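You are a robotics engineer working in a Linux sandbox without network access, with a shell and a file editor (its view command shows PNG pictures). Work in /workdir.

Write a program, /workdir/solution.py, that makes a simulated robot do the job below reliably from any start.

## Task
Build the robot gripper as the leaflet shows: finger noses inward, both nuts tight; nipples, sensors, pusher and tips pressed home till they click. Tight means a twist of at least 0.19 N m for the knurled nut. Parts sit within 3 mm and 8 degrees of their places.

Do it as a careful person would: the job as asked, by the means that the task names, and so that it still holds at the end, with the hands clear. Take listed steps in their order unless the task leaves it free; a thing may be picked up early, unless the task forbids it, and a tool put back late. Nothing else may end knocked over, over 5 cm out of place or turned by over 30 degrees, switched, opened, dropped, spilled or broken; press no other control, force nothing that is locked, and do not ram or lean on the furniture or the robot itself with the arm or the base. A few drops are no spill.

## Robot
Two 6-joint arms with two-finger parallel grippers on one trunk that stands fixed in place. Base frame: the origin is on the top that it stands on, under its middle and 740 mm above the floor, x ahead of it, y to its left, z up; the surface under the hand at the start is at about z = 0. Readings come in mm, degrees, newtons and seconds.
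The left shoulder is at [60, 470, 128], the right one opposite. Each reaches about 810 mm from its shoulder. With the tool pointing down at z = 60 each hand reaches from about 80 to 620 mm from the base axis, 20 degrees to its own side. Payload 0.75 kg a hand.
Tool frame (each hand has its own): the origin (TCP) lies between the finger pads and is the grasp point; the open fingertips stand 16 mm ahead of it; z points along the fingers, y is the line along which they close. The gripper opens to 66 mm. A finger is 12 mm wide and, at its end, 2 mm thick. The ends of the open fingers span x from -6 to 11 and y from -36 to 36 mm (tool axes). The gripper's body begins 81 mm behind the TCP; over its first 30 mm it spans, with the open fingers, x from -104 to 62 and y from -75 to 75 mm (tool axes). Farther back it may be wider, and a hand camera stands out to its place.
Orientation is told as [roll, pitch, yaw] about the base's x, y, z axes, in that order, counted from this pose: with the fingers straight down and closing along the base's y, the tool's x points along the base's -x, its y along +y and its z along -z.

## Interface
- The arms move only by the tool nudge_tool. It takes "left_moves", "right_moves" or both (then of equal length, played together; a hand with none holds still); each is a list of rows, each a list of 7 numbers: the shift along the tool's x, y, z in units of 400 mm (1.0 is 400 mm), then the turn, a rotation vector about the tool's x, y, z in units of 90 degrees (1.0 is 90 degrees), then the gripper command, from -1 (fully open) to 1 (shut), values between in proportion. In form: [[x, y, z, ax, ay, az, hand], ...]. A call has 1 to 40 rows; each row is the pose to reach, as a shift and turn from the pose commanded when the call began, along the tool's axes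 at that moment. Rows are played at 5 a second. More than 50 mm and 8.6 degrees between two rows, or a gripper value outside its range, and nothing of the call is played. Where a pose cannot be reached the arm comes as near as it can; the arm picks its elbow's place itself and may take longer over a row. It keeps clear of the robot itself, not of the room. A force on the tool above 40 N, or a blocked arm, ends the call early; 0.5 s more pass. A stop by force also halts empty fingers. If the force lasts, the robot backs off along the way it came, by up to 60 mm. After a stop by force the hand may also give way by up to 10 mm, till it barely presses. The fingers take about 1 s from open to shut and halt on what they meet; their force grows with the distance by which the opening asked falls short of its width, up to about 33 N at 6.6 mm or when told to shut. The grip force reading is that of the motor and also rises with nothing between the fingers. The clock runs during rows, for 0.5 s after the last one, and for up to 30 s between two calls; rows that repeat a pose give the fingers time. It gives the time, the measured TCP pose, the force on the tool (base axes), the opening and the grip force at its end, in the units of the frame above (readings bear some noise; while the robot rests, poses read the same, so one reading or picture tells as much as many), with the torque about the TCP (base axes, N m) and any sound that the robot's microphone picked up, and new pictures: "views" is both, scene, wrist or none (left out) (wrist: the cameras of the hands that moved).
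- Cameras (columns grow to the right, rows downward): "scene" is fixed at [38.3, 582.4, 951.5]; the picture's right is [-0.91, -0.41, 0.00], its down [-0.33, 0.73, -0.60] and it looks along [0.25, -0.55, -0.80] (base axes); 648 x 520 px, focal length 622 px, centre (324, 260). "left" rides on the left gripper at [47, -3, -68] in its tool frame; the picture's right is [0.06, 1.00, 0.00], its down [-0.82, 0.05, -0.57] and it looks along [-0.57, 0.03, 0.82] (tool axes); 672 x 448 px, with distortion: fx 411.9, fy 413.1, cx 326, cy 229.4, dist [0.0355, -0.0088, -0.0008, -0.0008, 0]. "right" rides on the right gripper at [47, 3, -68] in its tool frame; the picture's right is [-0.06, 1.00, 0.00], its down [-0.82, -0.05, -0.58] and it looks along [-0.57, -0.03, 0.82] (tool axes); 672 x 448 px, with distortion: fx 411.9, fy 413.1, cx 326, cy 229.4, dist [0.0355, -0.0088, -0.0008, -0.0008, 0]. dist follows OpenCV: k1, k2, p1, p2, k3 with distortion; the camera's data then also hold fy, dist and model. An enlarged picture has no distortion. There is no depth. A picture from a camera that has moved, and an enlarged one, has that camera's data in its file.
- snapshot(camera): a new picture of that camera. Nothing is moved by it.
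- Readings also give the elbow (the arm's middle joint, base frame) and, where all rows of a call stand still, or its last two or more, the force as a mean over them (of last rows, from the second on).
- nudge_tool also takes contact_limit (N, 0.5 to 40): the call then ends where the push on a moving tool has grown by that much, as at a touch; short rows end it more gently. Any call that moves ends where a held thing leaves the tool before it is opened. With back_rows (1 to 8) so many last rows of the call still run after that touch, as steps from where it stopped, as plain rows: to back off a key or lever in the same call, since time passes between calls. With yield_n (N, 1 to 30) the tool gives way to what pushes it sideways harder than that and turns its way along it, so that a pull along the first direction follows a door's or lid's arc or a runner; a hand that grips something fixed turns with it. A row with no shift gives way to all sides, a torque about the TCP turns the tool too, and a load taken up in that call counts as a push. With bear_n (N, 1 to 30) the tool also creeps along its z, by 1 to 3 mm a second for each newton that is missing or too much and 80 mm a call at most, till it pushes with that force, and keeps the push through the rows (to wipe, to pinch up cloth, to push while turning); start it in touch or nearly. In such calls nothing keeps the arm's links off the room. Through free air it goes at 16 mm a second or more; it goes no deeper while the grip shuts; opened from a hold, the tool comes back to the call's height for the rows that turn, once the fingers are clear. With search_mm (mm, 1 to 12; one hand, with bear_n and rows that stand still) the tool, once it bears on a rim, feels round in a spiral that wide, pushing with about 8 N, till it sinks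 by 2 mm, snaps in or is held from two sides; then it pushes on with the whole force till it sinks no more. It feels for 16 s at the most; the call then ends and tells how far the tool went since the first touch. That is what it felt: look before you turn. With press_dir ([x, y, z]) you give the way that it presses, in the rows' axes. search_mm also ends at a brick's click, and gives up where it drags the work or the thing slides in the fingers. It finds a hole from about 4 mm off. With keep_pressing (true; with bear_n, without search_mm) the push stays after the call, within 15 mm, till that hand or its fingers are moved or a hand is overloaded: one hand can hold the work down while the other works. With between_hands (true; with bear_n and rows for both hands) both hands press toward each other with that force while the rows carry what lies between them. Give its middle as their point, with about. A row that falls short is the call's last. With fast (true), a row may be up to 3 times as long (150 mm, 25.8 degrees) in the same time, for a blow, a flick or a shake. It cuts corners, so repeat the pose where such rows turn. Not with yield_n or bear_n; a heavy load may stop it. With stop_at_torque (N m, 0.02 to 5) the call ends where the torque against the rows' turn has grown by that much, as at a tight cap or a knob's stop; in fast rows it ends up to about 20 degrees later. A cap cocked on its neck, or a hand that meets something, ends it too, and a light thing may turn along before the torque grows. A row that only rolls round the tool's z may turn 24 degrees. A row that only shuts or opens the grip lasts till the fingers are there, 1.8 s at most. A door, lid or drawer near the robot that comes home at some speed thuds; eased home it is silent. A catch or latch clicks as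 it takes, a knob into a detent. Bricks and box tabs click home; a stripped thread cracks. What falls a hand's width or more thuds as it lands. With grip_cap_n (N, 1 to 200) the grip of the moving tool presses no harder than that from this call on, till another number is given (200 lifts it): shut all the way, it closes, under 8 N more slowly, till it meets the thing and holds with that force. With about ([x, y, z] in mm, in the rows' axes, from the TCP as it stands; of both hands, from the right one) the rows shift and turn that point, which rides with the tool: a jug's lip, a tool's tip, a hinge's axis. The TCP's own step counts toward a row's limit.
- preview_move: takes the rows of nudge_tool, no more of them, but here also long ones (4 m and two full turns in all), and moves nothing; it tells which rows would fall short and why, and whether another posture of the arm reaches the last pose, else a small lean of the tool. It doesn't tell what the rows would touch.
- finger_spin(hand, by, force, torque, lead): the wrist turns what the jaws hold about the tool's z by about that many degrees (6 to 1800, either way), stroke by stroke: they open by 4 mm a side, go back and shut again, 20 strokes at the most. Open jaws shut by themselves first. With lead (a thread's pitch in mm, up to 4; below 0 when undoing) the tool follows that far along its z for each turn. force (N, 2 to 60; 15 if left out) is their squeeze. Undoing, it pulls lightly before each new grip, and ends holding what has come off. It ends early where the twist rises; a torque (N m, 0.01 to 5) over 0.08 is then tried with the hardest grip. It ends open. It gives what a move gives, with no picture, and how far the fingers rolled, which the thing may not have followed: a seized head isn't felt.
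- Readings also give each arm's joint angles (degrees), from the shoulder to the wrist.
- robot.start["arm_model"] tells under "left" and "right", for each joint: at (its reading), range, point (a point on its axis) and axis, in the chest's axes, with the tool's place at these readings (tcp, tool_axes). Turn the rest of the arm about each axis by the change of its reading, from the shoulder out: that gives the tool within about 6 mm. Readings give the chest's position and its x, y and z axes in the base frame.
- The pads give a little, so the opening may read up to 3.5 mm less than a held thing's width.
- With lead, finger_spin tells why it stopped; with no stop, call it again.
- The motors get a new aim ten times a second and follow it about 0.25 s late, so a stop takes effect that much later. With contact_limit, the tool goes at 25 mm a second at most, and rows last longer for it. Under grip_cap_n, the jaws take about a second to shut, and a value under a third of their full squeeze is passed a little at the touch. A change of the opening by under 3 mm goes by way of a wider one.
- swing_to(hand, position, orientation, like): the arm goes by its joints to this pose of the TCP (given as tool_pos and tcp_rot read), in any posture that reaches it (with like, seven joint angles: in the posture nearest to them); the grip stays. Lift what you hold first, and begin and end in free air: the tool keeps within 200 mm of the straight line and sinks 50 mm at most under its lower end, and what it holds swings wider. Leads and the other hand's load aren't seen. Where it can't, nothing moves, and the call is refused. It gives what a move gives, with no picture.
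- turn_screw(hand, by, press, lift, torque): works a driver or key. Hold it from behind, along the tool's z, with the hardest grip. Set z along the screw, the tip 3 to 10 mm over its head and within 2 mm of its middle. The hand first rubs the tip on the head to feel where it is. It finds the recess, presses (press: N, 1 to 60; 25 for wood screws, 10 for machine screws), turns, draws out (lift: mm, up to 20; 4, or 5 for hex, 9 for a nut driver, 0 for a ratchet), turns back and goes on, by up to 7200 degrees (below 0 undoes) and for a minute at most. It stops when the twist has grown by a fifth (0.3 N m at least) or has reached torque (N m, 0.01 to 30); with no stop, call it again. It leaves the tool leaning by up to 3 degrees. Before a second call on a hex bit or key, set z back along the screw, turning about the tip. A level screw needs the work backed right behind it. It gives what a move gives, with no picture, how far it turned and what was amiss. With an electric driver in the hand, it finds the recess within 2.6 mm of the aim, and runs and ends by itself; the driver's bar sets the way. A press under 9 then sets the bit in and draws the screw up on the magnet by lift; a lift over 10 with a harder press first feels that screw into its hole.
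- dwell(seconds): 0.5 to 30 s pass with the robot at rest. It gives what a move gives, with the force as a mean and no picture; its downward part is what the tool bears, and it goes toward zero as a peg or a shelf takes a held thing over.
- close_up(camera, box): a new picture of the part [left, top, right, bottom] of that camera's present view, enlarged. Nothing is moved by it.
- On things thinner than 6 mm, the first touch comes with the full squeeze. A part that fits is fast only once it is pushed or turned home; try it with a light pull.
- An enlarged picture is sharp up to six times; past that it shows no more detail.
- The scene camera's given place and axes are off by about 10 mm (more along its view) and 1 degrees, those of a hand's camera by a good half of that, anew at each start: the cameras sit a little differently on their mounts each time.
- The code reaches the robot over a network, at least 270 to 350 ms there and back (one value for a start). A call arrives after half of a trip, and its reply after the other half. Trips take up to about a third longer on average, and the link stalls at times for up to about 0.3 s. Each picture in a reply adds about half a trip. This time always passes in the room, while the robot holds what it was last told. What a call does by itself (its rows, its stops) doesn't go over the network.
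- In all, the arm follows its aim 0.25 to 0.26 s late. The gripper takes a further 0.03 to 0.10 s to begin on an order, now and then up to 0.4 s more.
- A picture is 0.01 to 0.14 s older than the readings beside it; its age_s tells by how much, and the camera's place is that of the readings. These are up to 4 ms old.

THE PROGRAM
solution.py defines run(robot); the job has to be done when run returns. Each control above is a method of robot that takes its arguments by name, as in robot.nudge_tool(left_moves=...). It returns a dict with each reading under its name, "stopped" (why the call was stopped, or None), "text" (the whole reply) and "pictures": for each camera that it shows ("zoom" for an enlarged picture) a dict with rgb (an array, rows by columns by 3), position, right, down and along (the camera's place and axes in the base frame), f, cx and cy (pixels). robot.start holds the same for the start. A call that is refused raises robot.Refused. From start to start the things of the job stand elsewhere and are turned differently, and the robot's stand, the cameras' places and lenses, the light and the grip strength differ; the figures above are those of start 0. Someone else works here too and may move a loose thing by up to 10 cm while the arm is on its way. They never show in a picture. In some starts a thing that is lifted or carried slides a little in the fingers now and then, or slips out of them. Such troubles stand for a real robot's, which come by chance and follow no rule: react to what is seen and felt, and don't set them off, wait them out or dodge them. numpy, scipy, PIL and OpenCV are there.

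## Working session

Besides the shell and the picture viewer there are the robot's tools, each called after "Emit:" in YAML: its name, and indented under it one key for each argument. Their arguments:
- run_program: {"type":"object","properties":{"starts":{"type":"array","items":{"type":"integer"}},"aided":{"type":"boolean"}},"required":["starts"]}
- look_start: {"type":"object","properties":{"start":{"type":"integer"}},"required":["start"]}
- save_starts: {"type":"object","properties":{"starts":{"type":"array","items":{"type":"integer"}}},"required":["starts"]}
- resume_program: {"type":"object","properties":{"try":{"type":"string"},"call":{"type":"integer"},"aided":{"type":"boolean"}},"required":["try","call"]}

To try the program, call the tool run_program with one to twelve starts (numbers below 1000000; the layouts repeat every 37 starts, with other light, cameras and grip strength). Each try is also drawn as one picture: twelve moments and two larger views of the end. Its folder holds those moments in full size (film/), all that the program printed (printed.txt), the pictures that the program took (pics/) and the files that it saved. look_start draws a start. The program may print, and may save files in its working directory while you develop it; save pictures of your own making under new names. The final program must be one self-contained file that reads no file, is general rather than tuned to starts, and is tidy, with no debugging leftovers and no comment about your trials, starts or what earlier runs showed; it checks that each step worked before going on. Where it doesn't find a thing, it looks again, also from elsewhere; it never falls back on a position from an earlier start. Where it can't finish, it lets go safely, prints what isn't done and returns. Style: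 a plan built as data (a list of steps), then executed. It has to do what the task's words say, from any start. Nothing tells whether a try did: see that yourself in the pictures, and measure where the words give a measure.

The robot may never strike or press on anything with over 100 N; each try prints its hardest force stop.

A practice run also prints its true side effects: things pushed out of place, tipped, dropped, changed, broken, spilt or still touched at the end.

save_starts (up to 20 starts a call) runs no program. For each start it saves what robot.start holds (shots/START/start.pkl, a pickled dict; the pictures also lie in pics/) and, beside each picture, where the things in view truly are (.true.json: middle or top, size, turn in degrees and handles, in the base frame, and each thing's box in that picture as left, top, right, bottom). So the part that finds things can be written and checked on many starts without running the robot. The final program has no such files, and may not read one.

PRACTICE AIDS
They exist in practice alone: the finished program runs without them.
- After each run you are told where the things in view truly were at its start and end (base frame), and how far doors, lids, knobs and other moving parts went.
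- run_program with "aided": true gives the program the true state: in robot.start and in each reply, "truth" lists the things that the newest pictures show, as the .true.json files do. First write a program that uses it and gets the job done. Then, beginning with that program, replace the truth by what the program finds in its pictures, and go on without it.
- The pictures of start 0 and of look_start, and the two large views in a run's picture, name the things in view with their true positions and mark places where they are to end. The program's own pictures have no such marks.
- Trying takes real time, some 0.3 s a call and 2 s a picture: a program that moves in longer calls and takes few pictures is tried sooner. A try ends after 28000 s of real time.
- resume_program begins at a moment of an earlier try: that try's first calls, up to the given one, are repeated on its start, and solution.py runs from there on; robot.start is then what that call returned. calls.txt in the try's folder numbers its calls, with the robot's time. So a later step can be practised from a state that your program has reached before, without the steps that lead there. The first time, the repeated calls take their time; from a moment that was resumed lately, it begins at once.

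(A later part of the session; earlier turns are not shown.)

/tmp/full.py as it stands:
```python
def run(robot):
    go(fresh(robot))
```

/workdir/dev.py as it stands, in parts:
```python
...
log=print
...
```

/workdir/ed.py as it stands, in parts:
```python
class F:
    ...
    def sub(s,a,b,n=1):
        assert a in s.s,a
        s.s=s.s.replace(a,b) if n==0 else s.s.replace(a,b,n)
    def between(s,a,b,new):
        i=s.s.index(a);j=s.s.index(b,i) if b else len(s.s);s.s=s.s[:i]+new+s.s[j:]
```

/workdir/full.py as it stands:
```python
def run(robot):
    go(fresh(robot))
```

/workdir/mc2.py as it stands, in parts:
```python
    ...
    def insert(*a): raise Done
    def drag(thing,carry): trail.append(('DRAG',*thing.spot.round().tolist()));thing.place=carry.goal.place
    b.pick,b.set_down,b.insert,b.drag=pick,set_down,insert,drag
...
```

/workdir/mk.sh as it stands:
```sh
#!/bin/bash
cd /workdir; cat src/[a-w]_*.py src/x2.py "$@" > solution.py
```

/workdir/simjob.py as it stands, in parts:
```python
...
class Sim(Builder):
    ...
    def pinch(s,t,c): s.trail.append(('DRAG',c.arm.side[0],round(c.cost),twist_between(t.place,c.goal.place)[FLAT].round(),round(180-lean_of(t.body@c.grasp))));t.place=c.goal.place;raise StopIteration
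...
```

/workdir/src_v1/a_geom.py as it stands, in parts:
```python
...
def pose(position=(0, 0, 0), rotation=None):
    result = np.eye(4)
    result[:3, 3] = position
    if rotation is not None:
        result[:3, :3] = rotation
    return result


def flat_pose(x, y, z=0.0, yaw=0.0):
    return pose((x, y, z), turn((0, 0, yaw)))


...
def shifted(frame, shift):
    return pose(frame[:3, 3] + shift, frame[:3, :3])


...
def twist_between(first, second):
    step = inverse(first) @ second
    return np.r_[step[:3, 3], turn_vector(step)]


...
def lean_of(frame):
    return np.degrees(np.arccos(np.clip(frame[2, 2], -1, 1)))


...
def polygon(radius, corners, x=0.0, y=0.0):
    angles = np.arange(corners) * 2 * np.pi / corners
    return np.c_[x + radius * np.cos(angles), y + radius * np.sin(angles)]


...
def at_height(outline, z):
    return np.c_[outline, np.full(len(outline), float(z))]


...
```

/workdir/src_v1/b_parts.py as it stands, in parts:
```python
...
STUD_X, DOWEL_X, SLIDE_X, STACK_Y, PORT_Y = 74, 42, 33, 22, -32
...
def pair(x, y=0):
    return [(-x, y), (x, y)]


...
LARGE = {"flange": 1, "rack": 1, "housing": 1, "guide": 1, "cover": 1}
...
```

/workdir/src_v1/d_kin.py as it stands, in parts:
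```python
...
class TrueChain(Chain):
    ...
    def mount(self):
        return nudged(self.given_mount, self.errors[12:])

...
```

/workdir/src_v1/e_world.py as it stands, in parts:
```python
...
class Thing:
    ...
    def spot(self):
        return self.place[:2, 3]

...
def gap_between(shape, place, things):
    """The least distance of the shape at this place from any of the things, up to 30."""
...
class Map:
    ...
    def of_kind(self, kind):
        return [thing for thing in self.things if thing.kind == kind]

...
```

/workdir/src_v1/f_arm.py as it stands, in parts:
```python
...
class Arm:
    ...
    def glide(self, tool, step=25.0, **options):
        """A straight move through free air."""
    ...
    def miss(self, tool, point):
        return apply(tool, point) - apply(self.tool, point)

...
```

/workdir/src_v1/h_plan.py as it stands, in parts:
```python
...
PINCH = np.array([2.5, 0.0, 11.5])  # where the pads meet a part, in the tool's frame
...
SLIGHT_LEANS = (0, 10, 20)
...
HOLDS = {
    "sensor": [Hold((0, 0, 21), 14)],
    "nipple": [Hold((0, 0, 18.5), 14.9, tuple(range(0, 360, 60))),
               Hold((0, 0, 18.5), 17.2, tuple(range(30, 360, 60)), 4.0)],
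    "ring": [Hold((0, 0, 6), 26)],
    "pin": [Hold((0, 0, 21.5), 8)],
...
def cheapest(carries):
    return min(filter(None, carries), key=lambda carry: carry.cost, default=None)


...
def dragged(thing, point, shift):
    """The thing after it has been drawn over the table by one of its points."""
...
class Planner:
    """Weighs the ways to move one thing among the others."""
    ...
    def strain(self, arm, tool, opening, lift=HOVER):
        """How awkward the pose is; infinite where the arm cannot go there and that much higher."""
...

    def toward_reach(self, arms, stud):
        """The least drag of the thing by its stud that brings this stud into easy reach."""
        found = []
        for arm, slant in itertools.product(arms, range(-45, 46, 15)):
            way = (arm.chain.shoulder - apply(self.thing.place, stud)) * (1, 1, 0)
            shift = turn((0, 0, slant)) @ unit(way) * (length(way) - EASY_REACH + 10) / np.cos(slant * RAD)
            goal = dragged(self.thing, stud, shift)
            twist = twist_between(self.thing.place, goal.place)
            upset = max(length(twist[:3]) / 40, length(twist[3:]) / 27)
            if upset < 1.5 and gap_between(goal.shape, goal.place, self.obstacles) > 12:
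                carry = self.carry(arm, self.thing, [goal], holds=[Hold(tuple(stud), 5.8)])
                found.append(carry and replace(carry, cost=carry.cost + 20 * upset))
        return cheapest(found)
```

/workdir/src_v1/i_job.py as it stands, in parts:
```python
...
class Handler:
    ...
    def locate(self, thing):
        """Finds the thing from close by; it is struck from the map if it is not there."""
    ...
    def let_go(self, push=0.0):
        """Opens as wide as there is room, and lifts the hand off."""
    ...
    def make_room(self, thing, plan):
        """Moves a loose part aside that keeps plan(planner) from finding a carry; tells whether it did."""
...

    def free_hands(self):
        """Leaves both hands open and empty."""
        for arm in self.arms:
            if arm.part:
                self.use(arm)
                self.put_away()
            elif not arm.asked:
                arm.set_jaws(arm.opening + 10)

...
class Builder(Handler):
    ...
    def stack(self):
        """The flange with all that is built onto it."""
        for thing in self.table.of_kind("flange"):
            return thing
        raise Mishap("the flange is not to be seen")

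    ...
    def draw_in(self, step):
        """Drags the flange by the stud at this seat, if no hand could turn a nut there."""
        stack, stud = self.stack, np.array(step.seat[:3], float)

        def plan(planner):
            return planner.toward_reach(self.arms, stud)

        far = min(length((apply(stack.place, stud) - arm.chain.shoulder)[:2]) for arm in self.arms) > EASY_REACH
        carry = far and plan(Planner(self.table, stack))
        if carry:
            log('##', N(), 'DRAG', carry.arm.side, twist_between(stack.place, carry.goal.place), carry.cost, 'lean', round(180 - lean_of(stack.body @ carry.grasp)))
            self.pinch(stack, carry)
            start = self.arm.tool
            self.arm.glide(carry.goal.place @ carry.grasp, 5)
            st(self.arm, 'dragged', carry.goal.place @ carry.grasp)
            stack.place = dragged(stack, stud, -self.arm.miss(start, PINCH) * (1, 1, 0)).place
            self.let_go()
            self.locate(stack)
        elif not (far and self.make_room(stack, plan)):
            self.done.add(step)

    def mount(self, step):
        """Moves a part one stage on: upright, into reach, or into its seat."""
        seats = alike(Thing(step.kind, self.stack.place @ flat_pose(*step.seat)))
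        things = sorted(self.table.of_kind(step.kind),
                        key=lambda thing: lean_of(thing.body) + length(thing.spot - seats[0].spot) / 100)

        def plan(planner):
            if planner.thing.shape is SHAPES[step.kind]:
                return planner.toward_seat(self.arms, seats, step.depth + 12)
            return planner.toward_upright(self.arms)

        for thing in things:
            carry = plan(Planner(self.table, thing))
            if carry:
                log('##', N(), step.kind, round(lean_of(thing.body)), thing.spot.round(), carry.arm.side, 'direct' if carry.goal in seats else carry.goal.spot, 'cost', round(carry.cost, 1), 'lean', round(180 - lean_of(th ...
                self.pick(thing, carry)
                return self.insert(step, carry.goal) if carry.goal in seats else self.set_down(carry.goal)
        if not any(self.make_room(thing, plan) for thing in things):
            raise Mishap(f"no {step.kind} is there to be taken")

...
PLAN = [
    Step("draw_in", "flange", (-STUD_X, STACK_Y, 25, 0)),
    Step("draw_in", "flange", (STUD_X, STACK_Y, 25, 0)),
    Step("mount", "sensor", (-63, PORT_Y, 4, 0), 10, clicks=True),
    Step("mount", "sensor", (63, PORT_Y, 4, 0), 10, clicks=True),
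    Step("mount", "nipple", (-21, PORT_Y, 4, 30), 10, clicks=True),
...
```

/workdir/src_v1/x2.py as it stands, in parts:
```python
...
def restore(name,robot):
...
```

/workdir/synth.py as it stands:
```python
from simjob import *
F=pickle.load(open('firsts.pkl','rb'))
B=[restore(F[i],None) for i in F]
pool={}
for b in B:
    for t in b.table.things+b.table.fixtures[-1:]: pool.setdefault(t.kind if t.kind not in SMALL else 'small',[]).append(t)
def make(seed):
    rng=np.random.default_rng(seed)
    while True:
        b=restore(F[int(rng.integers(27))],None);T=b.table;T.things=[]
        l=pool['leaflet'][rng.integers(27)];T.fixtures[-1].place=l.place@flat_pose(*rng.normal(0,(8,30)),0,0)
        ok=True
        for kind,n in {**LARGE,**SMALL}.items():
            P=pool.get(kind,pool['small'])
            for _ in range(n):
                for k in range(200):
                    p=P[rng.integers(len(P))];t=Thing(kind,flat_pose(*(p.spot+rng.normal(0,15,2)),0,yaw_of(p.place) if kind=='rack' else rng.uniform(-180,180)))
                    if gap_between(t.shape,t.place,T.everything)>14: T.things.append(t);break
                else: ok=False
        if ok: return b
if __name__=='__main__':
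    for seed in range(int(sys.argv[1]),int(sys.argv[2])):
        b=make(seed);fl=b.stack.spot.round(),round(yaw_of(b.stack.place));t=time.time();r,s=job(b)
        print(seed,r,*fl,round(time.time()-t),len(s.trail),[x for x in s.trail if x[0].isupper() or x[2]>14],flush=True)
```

```bash
cd /workdir && cat src/f_arm.py; grep -h -B1 -A3 "dragged" runs/0[56]*/log.txt | head -30; grep -n "^def polygon" -A6 src/a_geom.py; grep -n "^def shifted" -A5 src/a_geom.py; grep -n "^def at_height" -A4 src/a_geom.py; sed -n 1,30p src/e_world.py; cat ed.py
```

```text
# ---------------------------------------------------------------- moving an arm

TRAVEL_HEIGHT = 200.0
SAG = np.array([0.0, 0.15, 0.145, 1.0, 1.0, 1.0])  # degrees for one N m of the arm's own weight
GIVE = np.array([0.27, 0.25, 0.3, 0.55, 0.55, 0.55])  # degrees that a joint yields to one N m more
ROW_UNITS = np.array([400, 400, 400, 90, 90, 90])
WIDEST = 66.0


class Mishap(Exception):
    """Something did not go as planned; the step has to be taken up again."""


TROUBLES = Mishap, ValueError  # the latter where a fit or a choice has nothing to go on


class Arm:
    """One arm, told in true poses; it allows for the sag, the give and the friction of its joints."""

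    def __init__(self, robot, side):
        self.robot, self.side = robot, side
        self.sign = 1 if side == "left" else -1
        mount = inverse(self._read_tool(robot.start)) @ camera_pose(robot.start["pictures"][side])
        self.chain = TrueChain((60, 470 * self.sign, 128), mount)
        self.glare = Picture(robot.start["pictures"][side]).glare.mean()
        self.asked, self.gripped, self.load = WIDEST, 0.0, 0.0
        self.part = self.held = None
        self.ways = np.zeros(6)
        self.heard = ""
        self._note(robot.start)
        self.aim = self.joints

    def _read_tool(self, reply):
        rotation = Rotation.from_euler("xyz", reply[self.side + "_tcp_rot"], degrees=True)
        return pose(reply[self.side + "_tool_pos"], rotation.as_matrix() @ TOOL_DOWN)

    def _note(self, reply):
        read = self._read_tool(reply)
        self.reply = reply
        self.joints = self.chain.joints(read)
        self.opening = reply[self.side + "_opening"]
        self.twist = -read[:3, 2] @ reply[self.side + "_ft_torque"]
        self.heard += reply.get("heard") or ""

    def _check(self, reply):
        self._note(reply)
        if self.reply["stopped"]:
            self.aim = self.joints
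        if self.opening < self.gripped - 3.5:
            self.part, self.gripped, self.load = None, 0.0, 0.0
            raise Mishap("the part slipped out of the fingers")
        if self.reply["stopped"]:
            raise Mishap(self.reply["stopped"])

    def _send(self, twists, **options):
        grip = float(np.clip(1 - 2 * self.asked / WIDEST, -1, 1))
        rows = [(twist / ROW_UNITS).tolist() + [grip] for twist in twists]
        try:
            self._check(self.robot.nudge_tool(**{self.side + "_moves": rows}, **options))
        except self.robot.Refused as refusal:
            raise Mishap(f"a move was refused ({refusal})") from None

    @property
    def tool(self):
        return self.chain.true_tool(self.joints)

    @property
    def body(self):
        """Where the held part is."""
        return self.tool @ self.held

    @property
    def clicked(self):
        """Whether a part was heard to click home, and not to come loose after that."""
        return self.heard.rfind("snap") > self.heard.rfind("pop")

    def polar(self, radius, bearing, yaw=0.0, lean=0.0, height=235.0):
        """A pose told from the shoulder, with angles counted toward the other arm."""
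        place = self.chain.shoulder + turn((0, 0, -self.sign * bearing)) @ (radius, 0, 0)
        return pose((*place[:2], height), tool_rotation(-self.sign * (bearing + yaw), lean))

    def margin(self, tool):
        """How many degrees the tightest joint has to spare at this pose."""
        joints = self.chain.readings_for(tool)
        return min((joints - JOINT_LOW).min(), (JOINT_HIGH - joints).min())

    def crowding(self, tool):
        """How deep the hand is in the zones round the trunk and its own mount where it may be held off."""
        hand = apply(tool, (0, 0, -50))[:2]
        return max(135 - length(hand), 195 - length(hand - self.chain.shoulder[:2]), 0)

    def is_held_off(self, tool):
        """Whether the robot would keep the hand from this pose to guard its own body."""
        if not self.crowding(tool):
            return False
        twist = twist_between(self.chain.tool(self.aim), self.chain.tool(self.chain.readings_for(tool)))
        try:
            reply = self.robot.preview_move(**{self.side + "_moves": [(twist / ROW_UNITS).tolist() + [0.0]]})
        except self.robot.Refused:
            return True
        return "no clear posture" in reply["text"]

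    def raised(self, tool, height):
        """The pose so much higher; it slants off the arm's mount, and draws in and tilts as the reach asks."""
        height, inward = max(height, 0), (self.chain.shoulder - tool[:3, 3]) * (1, 1, 0)
        tool = shifted(tool, UP * height - unit(inward) * np.clip(165 - length(inward), 0, 0.6 * height))
        while self.chain.readings_for(tool)[2] < JOINT_LOW[2] + 2:
            tool = shifted(tool, 2 * unit(inward))
        return self.chain.true_tool(self.chain.readings_for(tool).clip(JOINT_LOW - 3, JOINT_HIGH + 3))

    def lead(self, joints, push=0.0):
        """How far the aim has to be ahead of joints that go on their ways and push down so hard."""
        weight = self.chain.weight(joints)
        friction = np.array([0.3, 0.17 + 0.083 * abs(weight[1]), 0.45, 0.1, 0.06, 0.25])
        borne = (push - self.load) * self.chain.levers(joints)[:, 2]
        return friction * self.ways - SAG * weight - GIVE * borne

    def swing(self, tool):
        """Goes to the pose by the joints; row by row, if the robot finds no way itself."""
        joints = self.chain.readings_for(tool)
        self.ways = np.sign(joints - self.joints)
        aim = joints + self.lead(joints)
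        goal = self.chain.tool(aim)
        angles = Rotation.from_matrix(goal[:3, :3] @ TOOL_DOWN).as_euler("xyz", degrees=True)
        like = np.insert(aim * (-self.sign, 1, 1, -self.sign, 1, -self.sign), 2, 0)
        try:
            self._check(self.robot.swing_to(hand=self.side, position=goal[:3, 3].tolist(),
                                            orientation=angles.tolist(), like=like.tolist()))
            self.aim = aim + self.joints - joints
        except self.robot.Refused:
            log(N(), 'SWING REFUSED', self.joints, joints)
            way = np.linspace(self.joints, joints, int(abs(joints - self.joints).sum() / 4) + 2)
            for first in range(1, len(way), 25):
                self.play(way[first:first + 25])

    def play(self, path, push=0.0, free=1.0, **options):
        """Plays a row for each set of joint readings.

        Of what the joints miss in the end, the share `free` is laid to the arm and the rest to a touch.
        """
        start, last, twists = self.chain.tool(self.aim), self.joints, [np.zeros(6)]
        for index, joints in enumerate(path):
            moving = abs(joints - last) > 0.03
            self.ways = np.where(moving, np.sign(joints - last), self.ways)
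            last = np.where(moving, joints, last)
            if push:
                self.ways[1:3] = 1
            aim = joints + self.lead(joints, push * min((index + 1) / min(len(path), 4), 1))
            twist = twist_between(start, self.chain.tool(aim))
            step = twist - twists[-1]
            count = int(max(length(step[:3]) / 48, length(step[3:]) / 8)) + 1
            twists += list(np.linspace(twists[-1], twist, count + 1)[1:])
        self._send(twists[1:], **options)
        self.aim = aim + free * (self.joints - path[-1])

    def glide(self, tool, step=25.0, **options):
        """A straight move through free air."""
        start = self.tool
        twist = twist_between(start, tool)
        count = min(int(max(length(twist[:3]) / step, length(twist[3:]) / 6)) + 1, 30)
        path = [self.chain.readings_for(nudged(start, twist * (index + 1) / count))
                for index in range(count)]
        self.play(path + path[-1:], **options)

    def miss(self, tool, point):
        return apply(tool, point) - apply(self.tool, point)

    def steer(self, tool, point, rub=0.0, **options):
        """A short move of the tool's point, then a spiral of radius `rub` made by the wrist.

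        The wrist also does the work of heavy joints that would have to turn back.
        """
        wanted = np.r_[self.miss(tool, point), turn_vector(tool @ inverse(self.tool))]
        if length(wanted[:3]) > 30 or length(wanted[3:]) > 12:
            raise Mishap("the hand does not get there")
        true = self.chain.joints(self.tool)
        _, points, axes = self.chain.walk(true)
        slopes = np.c_[np.cross(axes, apply(self.tool, point) - points) * RAD, axes].T
        care = np.array([1, 1, 0.4, 1, 1, 1])
        onward = np.r_[self.ways[:3], 0, 0, 0]
        for bounds in (np.where(onward > 0, 0, -20), np.where(onward < 0, 0, 20)), (-20, 20):
            best = lsq_linear(slopes * care[:, None], wanted * care, bounds, method="bvls")
            if best.cost < 0.6:
                break
        goal = self.joints + best.x
        path = list(np.linspace(self.joints, goal, int(length(wanted[:3]) / 4) + 3)[1:])
        for row in np.arange(1, 6.5 * rub):
            circling = np.array([np.cos(0.9 * row), np.sin(0.9 * row), 0.35 * np.sin(0.55 * row)])
            wrist = np.linalg.solve(slopes[FLAT, 3:], circling * (1 + row / 6.5 * (1 - 1 / rub)))
            path.append(goal + np.r_[0, 0, 0, wrist])
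        self.play(path + [goal] * bool(rub), **options)

    def press(self, push, **options):
        """Pushes straight down on what the hand or its load touches."""
        self.ways = np.zeros(6)
        self.play([self.joints] * 6, push, free=0, **options)

    def relax(self, push):
        """Takes all but this push off the hand, so that it stays where it is when the fingers open."""
        self.ways, self.load = np.zeros(6), 0.0
        self.play([self.joints] * 2, push, free=0)

    def roll(self, by, rests=0, **options):
        """Turns the last joint alone."""
        count = int(abs(by) / 20) + 1
        angles = np.r_[np.arange(1, count + 1) * by / count, [by] * rests]
        self._send(np.outer(angles, (0, 0, 0, 0, 0, 1)), **options)
        self.ways[5] = np.sign(by)
        self.aim = self.aim + (0, 0, 0, 0, 0, by)

    def set_jaws(self, opening, **options):
        self.asked, self.gripped = opening, 0.0
        self._send([np.zeros(6)], **options)

    def look(self):
        if self.side not in self.reply["pictures"]:
            self._send([np.zeros(6)], views="wrist")
        return Shot(self.reply["pictures"][self.side], self.chain, self.joints, self.opening)
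68 l shut miss [ 0.3 0.3 -0.5] [-0.1 -0.2 0.4] F [4.0, -3.5, 5.0] open 5.4
69 l dragged miss [ 7.2 1.7 -0.2] [-0.4 -0.6 0. ] F [12.9, -12.0, -4.8] open 5.4
71 l open pos [388.4 32.7 36.4] F [5.9, -6.5, -1.7] open 22.4
72 TRUTH odd flange [314. 28. 37.] yaw -12.0 tilt 0
72 seen flange 0.85 0.78 447 [-0.68 6.01 0.07 0.01 0.06 -4.96]
--
68 l shut miss [-1.2 0.1 -1.9] [ 0. -0. 0.2] F [0.0, 2.4, 3.1] open 5.2
69 l dragged miss [11.7 8.8 -1.3] [ 0.5 -0.1 1.2] F [11.9, -11.0, -6.3] open 5.2
71 l open pos [405.2 51.4 34.8] F [1.4, -2.5, -2.3] open 22.3
72 TRUTH odd flange [353. 29. 37.] yaw 6.0 tilt 0
72 seen flange 0.58 0.45 219 [-0.91 9.89 -0.28 0.01 0.02 -7.87]
--
68 l shut miss [-0.3 0.1 -1.1] [ 0.5 -0.4 -0. ] F [1.6, -0.7, 4.6] open 5.4
69 l dragged miss [13.3 8.5 -0.4] [ 0.1 -1. 1.3] F [11.3, -9.3, -4.8] open 5.4
71 l open pos [408.4 52.7 35.2] F [0.7, -1.6, -2.7] open 22.4
72 TRUTH odd flange [355. 29. 37.] yaw 6.0 tilt 0
72 seen flange 0.94 0.92 235 [-1.74 12.77 0.33 -0.02 -0. -9.86]
--
71 l shut miss [-0.5 0.4 -1.7] [ 0.1 -0.1 0.1] F [2.2, -0.7, 4.0] open 5.2
72 l dragged miss [ 8.3 4.6 -1.3] [-0.3 -0.3 0.5] F [12.5, -9.9, -7.5] open 5.2
74 l open pos [420.4 63.7 34.7] F [1.1, -0.9, -3.7] open 22.3
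75 seen flange 0.92 0.9 268 [-0.06 1.94 0.03 -0.08 0.06 -1.92]
=== STEP 1 draw_in flange try 2 call 75 t 145.1
--
68 l shut miss [-0.1 0.6 -1.7] [ 0.3 -0.4 -0.2] F [3.3, -3.1, 4.4] open 5.4
69 l dragged miss [-1.9 -2.6 -1.7] [-0.5 -0.3 -0.3] F [9.5, -13.7, -4.6] open 5.4
71 l open pos [394.9 40.8 34.8] F [3.0, -3.4, -1.3] open 22.4
72 seen flange 0.88 0.86 392 [ 0.4 1.16 0.11 0.06 0.05 -0.86]
=== STEP 1 draw_in flange try 2 call 72 t 142.6
--
109:def polygon(radius, corners, x=0.0, y=0.0):
110-    angles = np.arange(corners) * 2 * np.pi / corners
111-    return np.c_[x + radius * np.cos(angles), y + radius * np.sin(angles)]
112-
113-
114-def rectangle(size_x, size_y, x=0.0, y=0.0):
115-    return np.array([(1, 1), (-1, 1), (-1, -1), (1, -1)]) * (size_x / 2, size_y / 2) + (x, y)
52:def shifted(frame, shift):
53-    return pose(frame[:3, 3] + shift, frame[:3, :3])
54-
55-
56-def nudged(frame, twist):
57-    """The frame after a shift and a turn along its own axes."""
118:def at_height(outline, z):
119-    return np.c_[outline, np.full(len(outline), float(z))]
120-
121-
122-def moved_edges(frame, rows):

# ---------------------------------------------------------------- the map of the table

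JITTER = spread(0.3, 0.3, 0.3, 0.1, 0.1, 0.1)
FLAT = [0, 1, 5]


@dataclass(eq=False)
class Thing:
    """Something on the table; `evidence` tells how well the pictures bore it out."""
    kind: str
    place: np.ndarray
    shape: Shape = None
    evidence: float = 0.0

    def __post_init__(self):
        self.shape = self.shape or SHAPES[self.kind]

    @property
    def body(self):
        return self.place @ self.shape.rest

    @property
    def spot(self):
        return self.place[:2, 3]

    def distances(self, points):
        return self.shape.distances(apply(inverse(self.place), points))


class F:
    def __init__(s,n):
        import glob;s.p=glob.glob(f'/workdir/src/{n}*.py')[0];s.s=open(s.p).read()
    def __enter__(s): return s
    def __exit__(s,e,*a):
        if not e: open(s.p,'w').write(s.s)
    def sub(s,a,b,n=1):
        assert a in s.s,a
        s.s=s.s.replace(a,b) if n==0 else s.s.replace(a,b,n)
    def between(s,a,b,new):
        i=s.s.index(a);j=s.s.index(b,i) if b else len(s.s);s.s=s.s[:i]+new+s.s[j:]
```

```bash
cd /workdir && python3 - <<'E'
from ed import F
with F('h_') as f:
    f.sub('''    def toward_reach(self, arms, stud):''','''    def toward_open(self, arms):
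        """The easiest drag of a plate by one of its ends to where its middle can be gripped."""
        thing, found = self.thing, []
        ends = [replace(hold, point=(*end, hold.point[2])) for hold in HOLDS[thing.kind] for end in pair(STUD_X)]
        room = min(gap_between(thing.shape, thing.place, self.obstacles) - 1, 10)
        for way in at_height(polygon(15, 12), 0):
            stops = []
            for count in range(1, 11):
                stops.append(replace(thing, place=thing.place @ pose(way * count)))
                if gap_between(thing.shape, stops[-1].place, self.obstacles) < room:
                    break
                second = cheapest(self.carry(arm, stops[-1], stops[-1:], leans=SLIGHT_LEANS) for arm in arms)
                first = second and cheapest(self.carry(arm, thing, stops[-1:], holds=ends) for arm in arms)
                if first and all(self.strain(first.arm, stop.body @ first.grasp, first.width + 8) < np.inf
                                 for stop in stops):
                    found.append(replace(first, cost=first.cost + 2 * second.cost + count / 5))
        return cheapest(found)

    def toward_reach(self, arms, stud):''')
with F('i_') as f:
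    f.sub('''    def free_hands(self):''','''    def drag(self, thing, carry, follow):
        """Draws the thing over the table; follow(shift) is its place once the fingers have gone so far."""
        self.pinch(thing, carry)
        start = self.arm.tool
        self.arm.glide(carry.goal.place @ carry.grasp, 5)
        st(self.arm, 'dragged', carry.goal.place @ carry.grasp)
        thing.place = follow(-self.arm.miss(start, PINCH) * (1, 1, 0))
        self.let_go()
        self.locate(thing)

    def draw_out(self, plate):
        """Drags a hemmed-in plate into the open, or makes room for that; tells whether it did."""
        def plan(planner):
            return planner.toward_open(self.arms)

        carry = plan(Planner(self.table, plate))
        if not carry:
            return self.make_room(plate, plan)
        log('##', N(), 'DRAW OUT', plate.kind, carry.arm.side, twist_between(plate.place, carry.goal.place), carry.cost, 'lean', round(180 - lean_of(plate.body @ carry.grasp)), carry.grasp[:3, 3], carry.grasp[:3, 0])
        self.drag(plate, carry, lambda shift: shifted(plate.place, shift))
        return True

    def free_hands(self):''')
    f.between('''            self.pinch(stack, carry)
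''','''        elif not (far and''','''            self.drag(stack, carry, lambda shift: dragged(stack, stud, shift).place)
''')
    f.sub('''        if not any(self.make_room(thing, plan) for thing in things):''','''        if not any(self.make_room(thing, plan) or thing.kind in LARGE and self.draw_out(thing) for thing in things):''')
E
(python3 synth.py 0 40 > /tmp/sy0.txt 2>&1 &) ; python3 simjob.py 34; python3 synth.py 40 60
```

```text
40 ok [273. -34.] -9 9 21 []
41 ok [223.  67.] 4 17 21 []
42 ok [307.  81.] 94 30 29 []
43 ok [167.  57.] 91 16 22 []
44 ok [349. 109.] -121 21 28 []
45 ok [359. 115.] 107 30 32 []
46 ok [225.  29.] 47 9 20 []
47 ok [363. 119.] -108 25 32 []
48 ok [351. 126.] 32 27 31 []
49 ok [243.  37.] 99 13 21 []
50 ok [268.  47.] -157 11 21 []
51 ok [338. 106.] 110 39 31 []
52 ok [293.  34.] -37 25 24 []
53 ok [360. 109.] 115 35 31 []
54 ok [379.  24.] 60 28 28 []
55 ok [269.  24.] 74 6 20 []
56 ok [278.  37.] 38 14 23 []
57 ok [342. 137.] -25 23 32 []
58 ok [295.  -3.] -70 9 20 []
59 ok [328. -95.] -178 9 23 []Traceback (most recent call last):
  File "/workdir/src/i_job.py", line 513, in <genexpr>
    if not any(self.make_room(thing, plan) or thing.kind in LARGE and self.draw_out(thing) for thing in things):
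                                                                      ~~~~~~~~~~~~~^^^^^^^
  File "/workdir/src/i_job.py", line 227, in draw_out
    self.drag(plate, carry, lambda shift: shifted(plate.place, shift))
    ~~~~~~~~~^^^^^^^^^^^^^^^^^^^^^^^^^^^^^^^^^^^^^^^^^^^^^^^^^^^^^^^^^
  File "/workdir/src/i_job.py", line 210, in drag
    self.pinch(thing, carry)
    ~~~~~~~~~~^^^^^^^^^^^^^^
  File "/workdir/simjob.py", line 12, in pinch
    def pinch(s,t,c): s.trail.append(('DRAG',c.arm.side[0],round(c.cost),twist_between(t.place,c.goal.place)[FLAT].round(),round(180-lean_of(t.body@c.grasp))));t.place=c.goal.place;raise StopIteration
                                                                                                                                                                                     ^^^^^^^^^^^^^^^^^^^
StopIteration

The above exception was the direct cause of the following exception:

Traceback (most recent call last):
  File "/workdir/simjob.py", line 31, in <module>
    t=time.time();r,s=job(restore(F[i],None));print(i,r,round(time.time()-t),len(s.trail),[x for x in s.trail if x[0].isupper() or x[2]>14 or x[0] in LARGE and len(x)>3],flush=True)
                      ~~~^^^^^^^^^^^^^^^^^^^^
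  File "/workdir/simjob.py", line 24, in job
    try: getattr(s,step.action)(step)
         ~~~~~~~~~~~~~~~~~~~~~~^^^^^^
  File "/workdir/src/i_job.py", line 513, in mount
    if not any(self.make_room(thing, plan) or thing.kind in LARGE and self.draw_out(thing) for thing in things):
           ~~~^^^^^^^^^^^^^^^^^^^^^^^^^^^^^^^^^^^^^^^^^^^^^^^^^^^^^^^^^^^^^^^^^^^^^^^^^^^^^^^^^^^^^^^^^^^^^^^^^
RuntimeError: generator raised StopIteration
```

```bash
cd /workdir && python3 - <<'E'
s=open('simjob.py').read()
s=s.replace("def pinch(s,t,c):","def drag(s,t,c,f):").replace(";raise StopIteration","")
open('simjob.py','w').write(s)
s=open('mc2.py').read()
s=s.replace("def drag(thing,carry):","def drag(thing,carry,f):")
open('mc2.py','w').write(s)
open('mc3.py','w').write('''from simjob import *
import random
seed=int(sys.argv[1]);random.seed(seed);rng=np.random.default_rng(seed)
files=[]
for lg in sorted(glob.glob('runs/05[036]_*/log.txt')+glob.glob('runs/04[56]_*/log.txt')):
    for l in open(lg):
        w=l.split()
        if l.startswith('=== STEP') and w[3]=='mount' and w[6]=='1' and w[4] in ('cover','guide','housing'): files.append((lg[:-7]+f's{w[8]}.pkl',w[4]))
n=0
while n<int(sys.argv[2]):
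    f,kind=random.choice(files)
    try: b=restore(f,None);th,=b.table.of_kind(kind);b.stack
    except Exception: continue
    b.table.things.remove(th)
    rel=rng.uniform(-70,70),rng.uniform(76,108)*rng.choice([1,1,1,-1]),rng.normal(0,10)
    th.place=b.stack.place@flat_pose(rel[0],rel[1],0,rel[2])
    g=gap_between(th.shape,th.place,b.table.everything)
    if g<5 or th.spot[0]<80: continue
    n+=1;b.table.things.append(th);t=time.time();spot=th.spot.round()
    s=Sim(b.arms,b.table);s.done=b.done;s.trail=[];step=next(x for x in PLAN if x.kind==kind)
    try:
        for _ in range(8):
            if step not in s.done: s.mount(step)
    except Mishap: pass
    print('OK ' if step in s.done else 'BAD',kind,spot,np.round(rel),'gap',round(g),round(time.time()-t),s.trail[:-1],f[5:],flush=True)
''')
E
python3 simjob.py 34; grep -v "\[\]$" /tmp/sy0.txt; wc -l /tmp/sy0.txt; timeout 480 python3 mc3.py 1 40
```

```text
34 ok 23 29 [('DRAG', 'l', 7, array([-120.,    0.,    0.]), 0)]
5 ok [323.   2.] -33 15 21 [('DRAG', 'r', 7, array([  2., -10.,  -6.]), 12)]
7 FAIL tighten [380. -10.] -178 17 20 [('TIGHTEN', 29, 591)]
21 /tmp/sy0.txt
OK  cover [287.  66.] [  2. 106. -13.] gap 13 2 [('cover', 'r', 14, (134.0, 96.0))] 045_start8/s447.pkl
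BAD cover [285.  78.] [-26.  90.  -5.] gap 8 10 [] 053_start25/s447.pkl
OK  cover [325. 178.] [-13.  94.   0.] gap 20 9 [('DRAG', 'l', 10, array([ 0., 75.,  0.]), 35)] 056_start43/s458.pkl
OK  housing [267. 157.] [-28. -91.  -3.] gap 14 0 [] 056_start38/s345.pkl
OK  cover [397. 116.] [-42.  84.   0.] gap 11 10 [('DRAG', 'l', 8, array([-105.,    0.,    0.]), 0)] 045_start13/s479.pkl
OK  housing [380. 244.] [ 31. -93.  -4.] gap 13 0 [] 045_start8/s304.pkl
OK  cover [419. 119.] [-48. 107.  21.] gap 14 2 [('cover', 'l', 10, (422.0, 408.0))] 050_start50/s382.pkl
BAD guide [ 125. -121.] [13. 84. -1.] gap 10 12 [] 053_start44/s318.pkl
OK  housing [188.   8.] [   2. -100.   -5.] gap 9 0 [] 050_start22/s269.pkl
OK  cover [444. 105.] [ 20. 102. -16.] gap 5 7 [('DRAG', 'l', 10, array([-135.,    0.,    0.]), 0)] 056_start48/s626.pkl
OK  housing [290. 186.] [-49.  91.  -8.] gap 6 2 [('housing', 'l', 7, (98.0, 192.0))] 056_start43/s320.pkl
OK  guide [242. 138.] [ -36. -101.  -16.] gap 10 0 [] 053_start39/s307.pkl
OK  guide [273. 147.] [-17. -86.   5.] gap 6 6 [('DRAG', 'l', 6, array([  0., -60.,   0.]), 0)] 056_start38/s389.pkl
OK  housing [174. 138.] [-45.  89.  -3.] gap 11 0 [] 045_start10/s322.pkl
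OK  guide [399. -54.] [51. 96.  7.] gap 12 11 [('DRAG', 'r', 14, array([-8., 13.,  0.]), 12)] 046_start18/s256.pkl
OK  cover [198. 131.] [-34. 100.   0.] gap 23 11 [('DRAG', 'l', 7, array([ 0., 60.,  0.]), 0)] 046_start15/s308.pkl
BAD cover [376.   6.] [-17.  89.   5.] gap 10 15 [] 053_start37/s362.pkl
OK  guide [ 139. -160.] [-26.  94.   5.] gap 15 15 [('DRAG', 'r', 22, array([13.,  7.,  0.]), 0)] 046_start7/s320.pkl
OK  housing [396.  94.] [ 38. 101.  -8.] gap 20 0 [] 045_start12/s246.pkl
OK  cover [230. -68.] [ 58. -98.   0.] gap 22 0 [] 045_start10/s450.pkl
OK  housing [301. 119.] [-59.  92.  -1.] gap 18 2 [('housing', 'l', 7, (110.0, 192.0))] 045_start12/s246.pkl
OK  guide [407.  50.] [-53.  99.  -4.] gap 11 3 [] 056_start55/s266.pkl
BAD cover [218. 140.] [-27.  89.   7.] gap 7 12 [] 053_start46/s323.pkl
OK  housing [191. 138.] [-42. 108.  -6.] gap 22 0 [] 046_start15/s198.pkl
OK  housing [331. 117.] [-30. 100.   6.] gap 20 0 [] 045_start12/s246.pkl
OK  housing [306. 134.] [-41. 105.  -9.] gap 16 0 [] 053_start24/s316.pkl
OK  cover [390.  68.] [ 9. 88.  5.] gap 7 9 [('DRAG', 'r', 15, array([-22.,  39.,   0.]), 24)] 050_start50/s382.pkl
OK  housing [244.  62.] [ 15. 104. -11.] gap 15 0 [] 053_start25/s297.pkl
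OK  cover [202. 132.] [-30. 101.  -0.] gap 23 12 [('DRAG', 'l', 8, array([ 0., 60.,  0.]), 12)] 046_start15/s308.pkl
OK  cover [470. 166.] [-59. 107.  -3.] gap 25 1 [] 050_start20/s403.pkl
OK  cover [237. 130.] [ 4. 96. -2.] gap 19 11 [('DRAG', 'l', 11, array([ 0., 75.,  0.]), 44)] 046_start15/s308.pkl
OK  guide [202. 149.] [-44.  98.  -4.] gap 17 3 [] 053_start46/s252.pkl
OK  housing [255. 178.] [-50. -99.  -1.] gap 20 0 [] 056_start38/s345.pkl
OK  cover [215.  -1.] [  5. -90.   4.] gap 12 3 [] 056_start55/s329.pkl
OK  cover [163. 147.] [-57.  95.   1.] gap 22 10 [('DRAG', 'l', 6, array([38., 65.,  0.]), 0)] 045_start10/s450.pkl
OK  cover [222. 131.] [-10.  98.  -1.] gap 24 12 [('DRAG', 'l', 10, array([38., 65.,  0.]), 35)] 056_start52/s311.pkl
OK  housing [344. 183.] [-12. -91.   4.] gap 11 0 [] 056_start53/s311.pkl
OK  housing [315. 107.] [ -57. -107.  -14.] gap 16 0 [] 045_start5/s286.pkl
OK  guide [277. 199.] [-66. 102.  -4.] gap 10 2 [] 046_start6/s327.pkl
OK  housing [246. 106.] [58. 97.  4.] gap 17 1 [('housing', 'l', 7, (110.0, 168.0))] 045_start8/s304.pkl
```

```bash
cd /workdir && ./mk.sh full.py; cat rep.sh; sleep 60; grep -v "\[\]$" /tmp/sy0.txt; wc -l /tmp/sy0.txt; pkill -f synth.py
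```

```text
#!/bin/bash
for d in /workdir/runs/$1_start*; do echo "-- $(basename $d) $(grep '=== STEP' $d/log.txt | tail -1 | cut -d' ' -f8-)"; grep -h "^!!\|HEARD\|NOT SEATED\|AGAIN\|LOOSE\|REFUSED\|FAILED\|ALL DONE\|CRASH\|missing \['" $d/log.txt | cut -c1-${2:-110} | head -${3:-14}; done
5 ok [323.   2.] -33 15 21 [('DRAG', 'r', 7, array([  2., -10.,  -6.]), 12)]
7 FAIL tighten [380. -10.] -178 17 20 [('TIGHTEN', 29, 591)]
32 ok [187.  15.] 168 10 21 [('TIGHTEN', 7, 464)]
38 /tmp/sy0.txt
```

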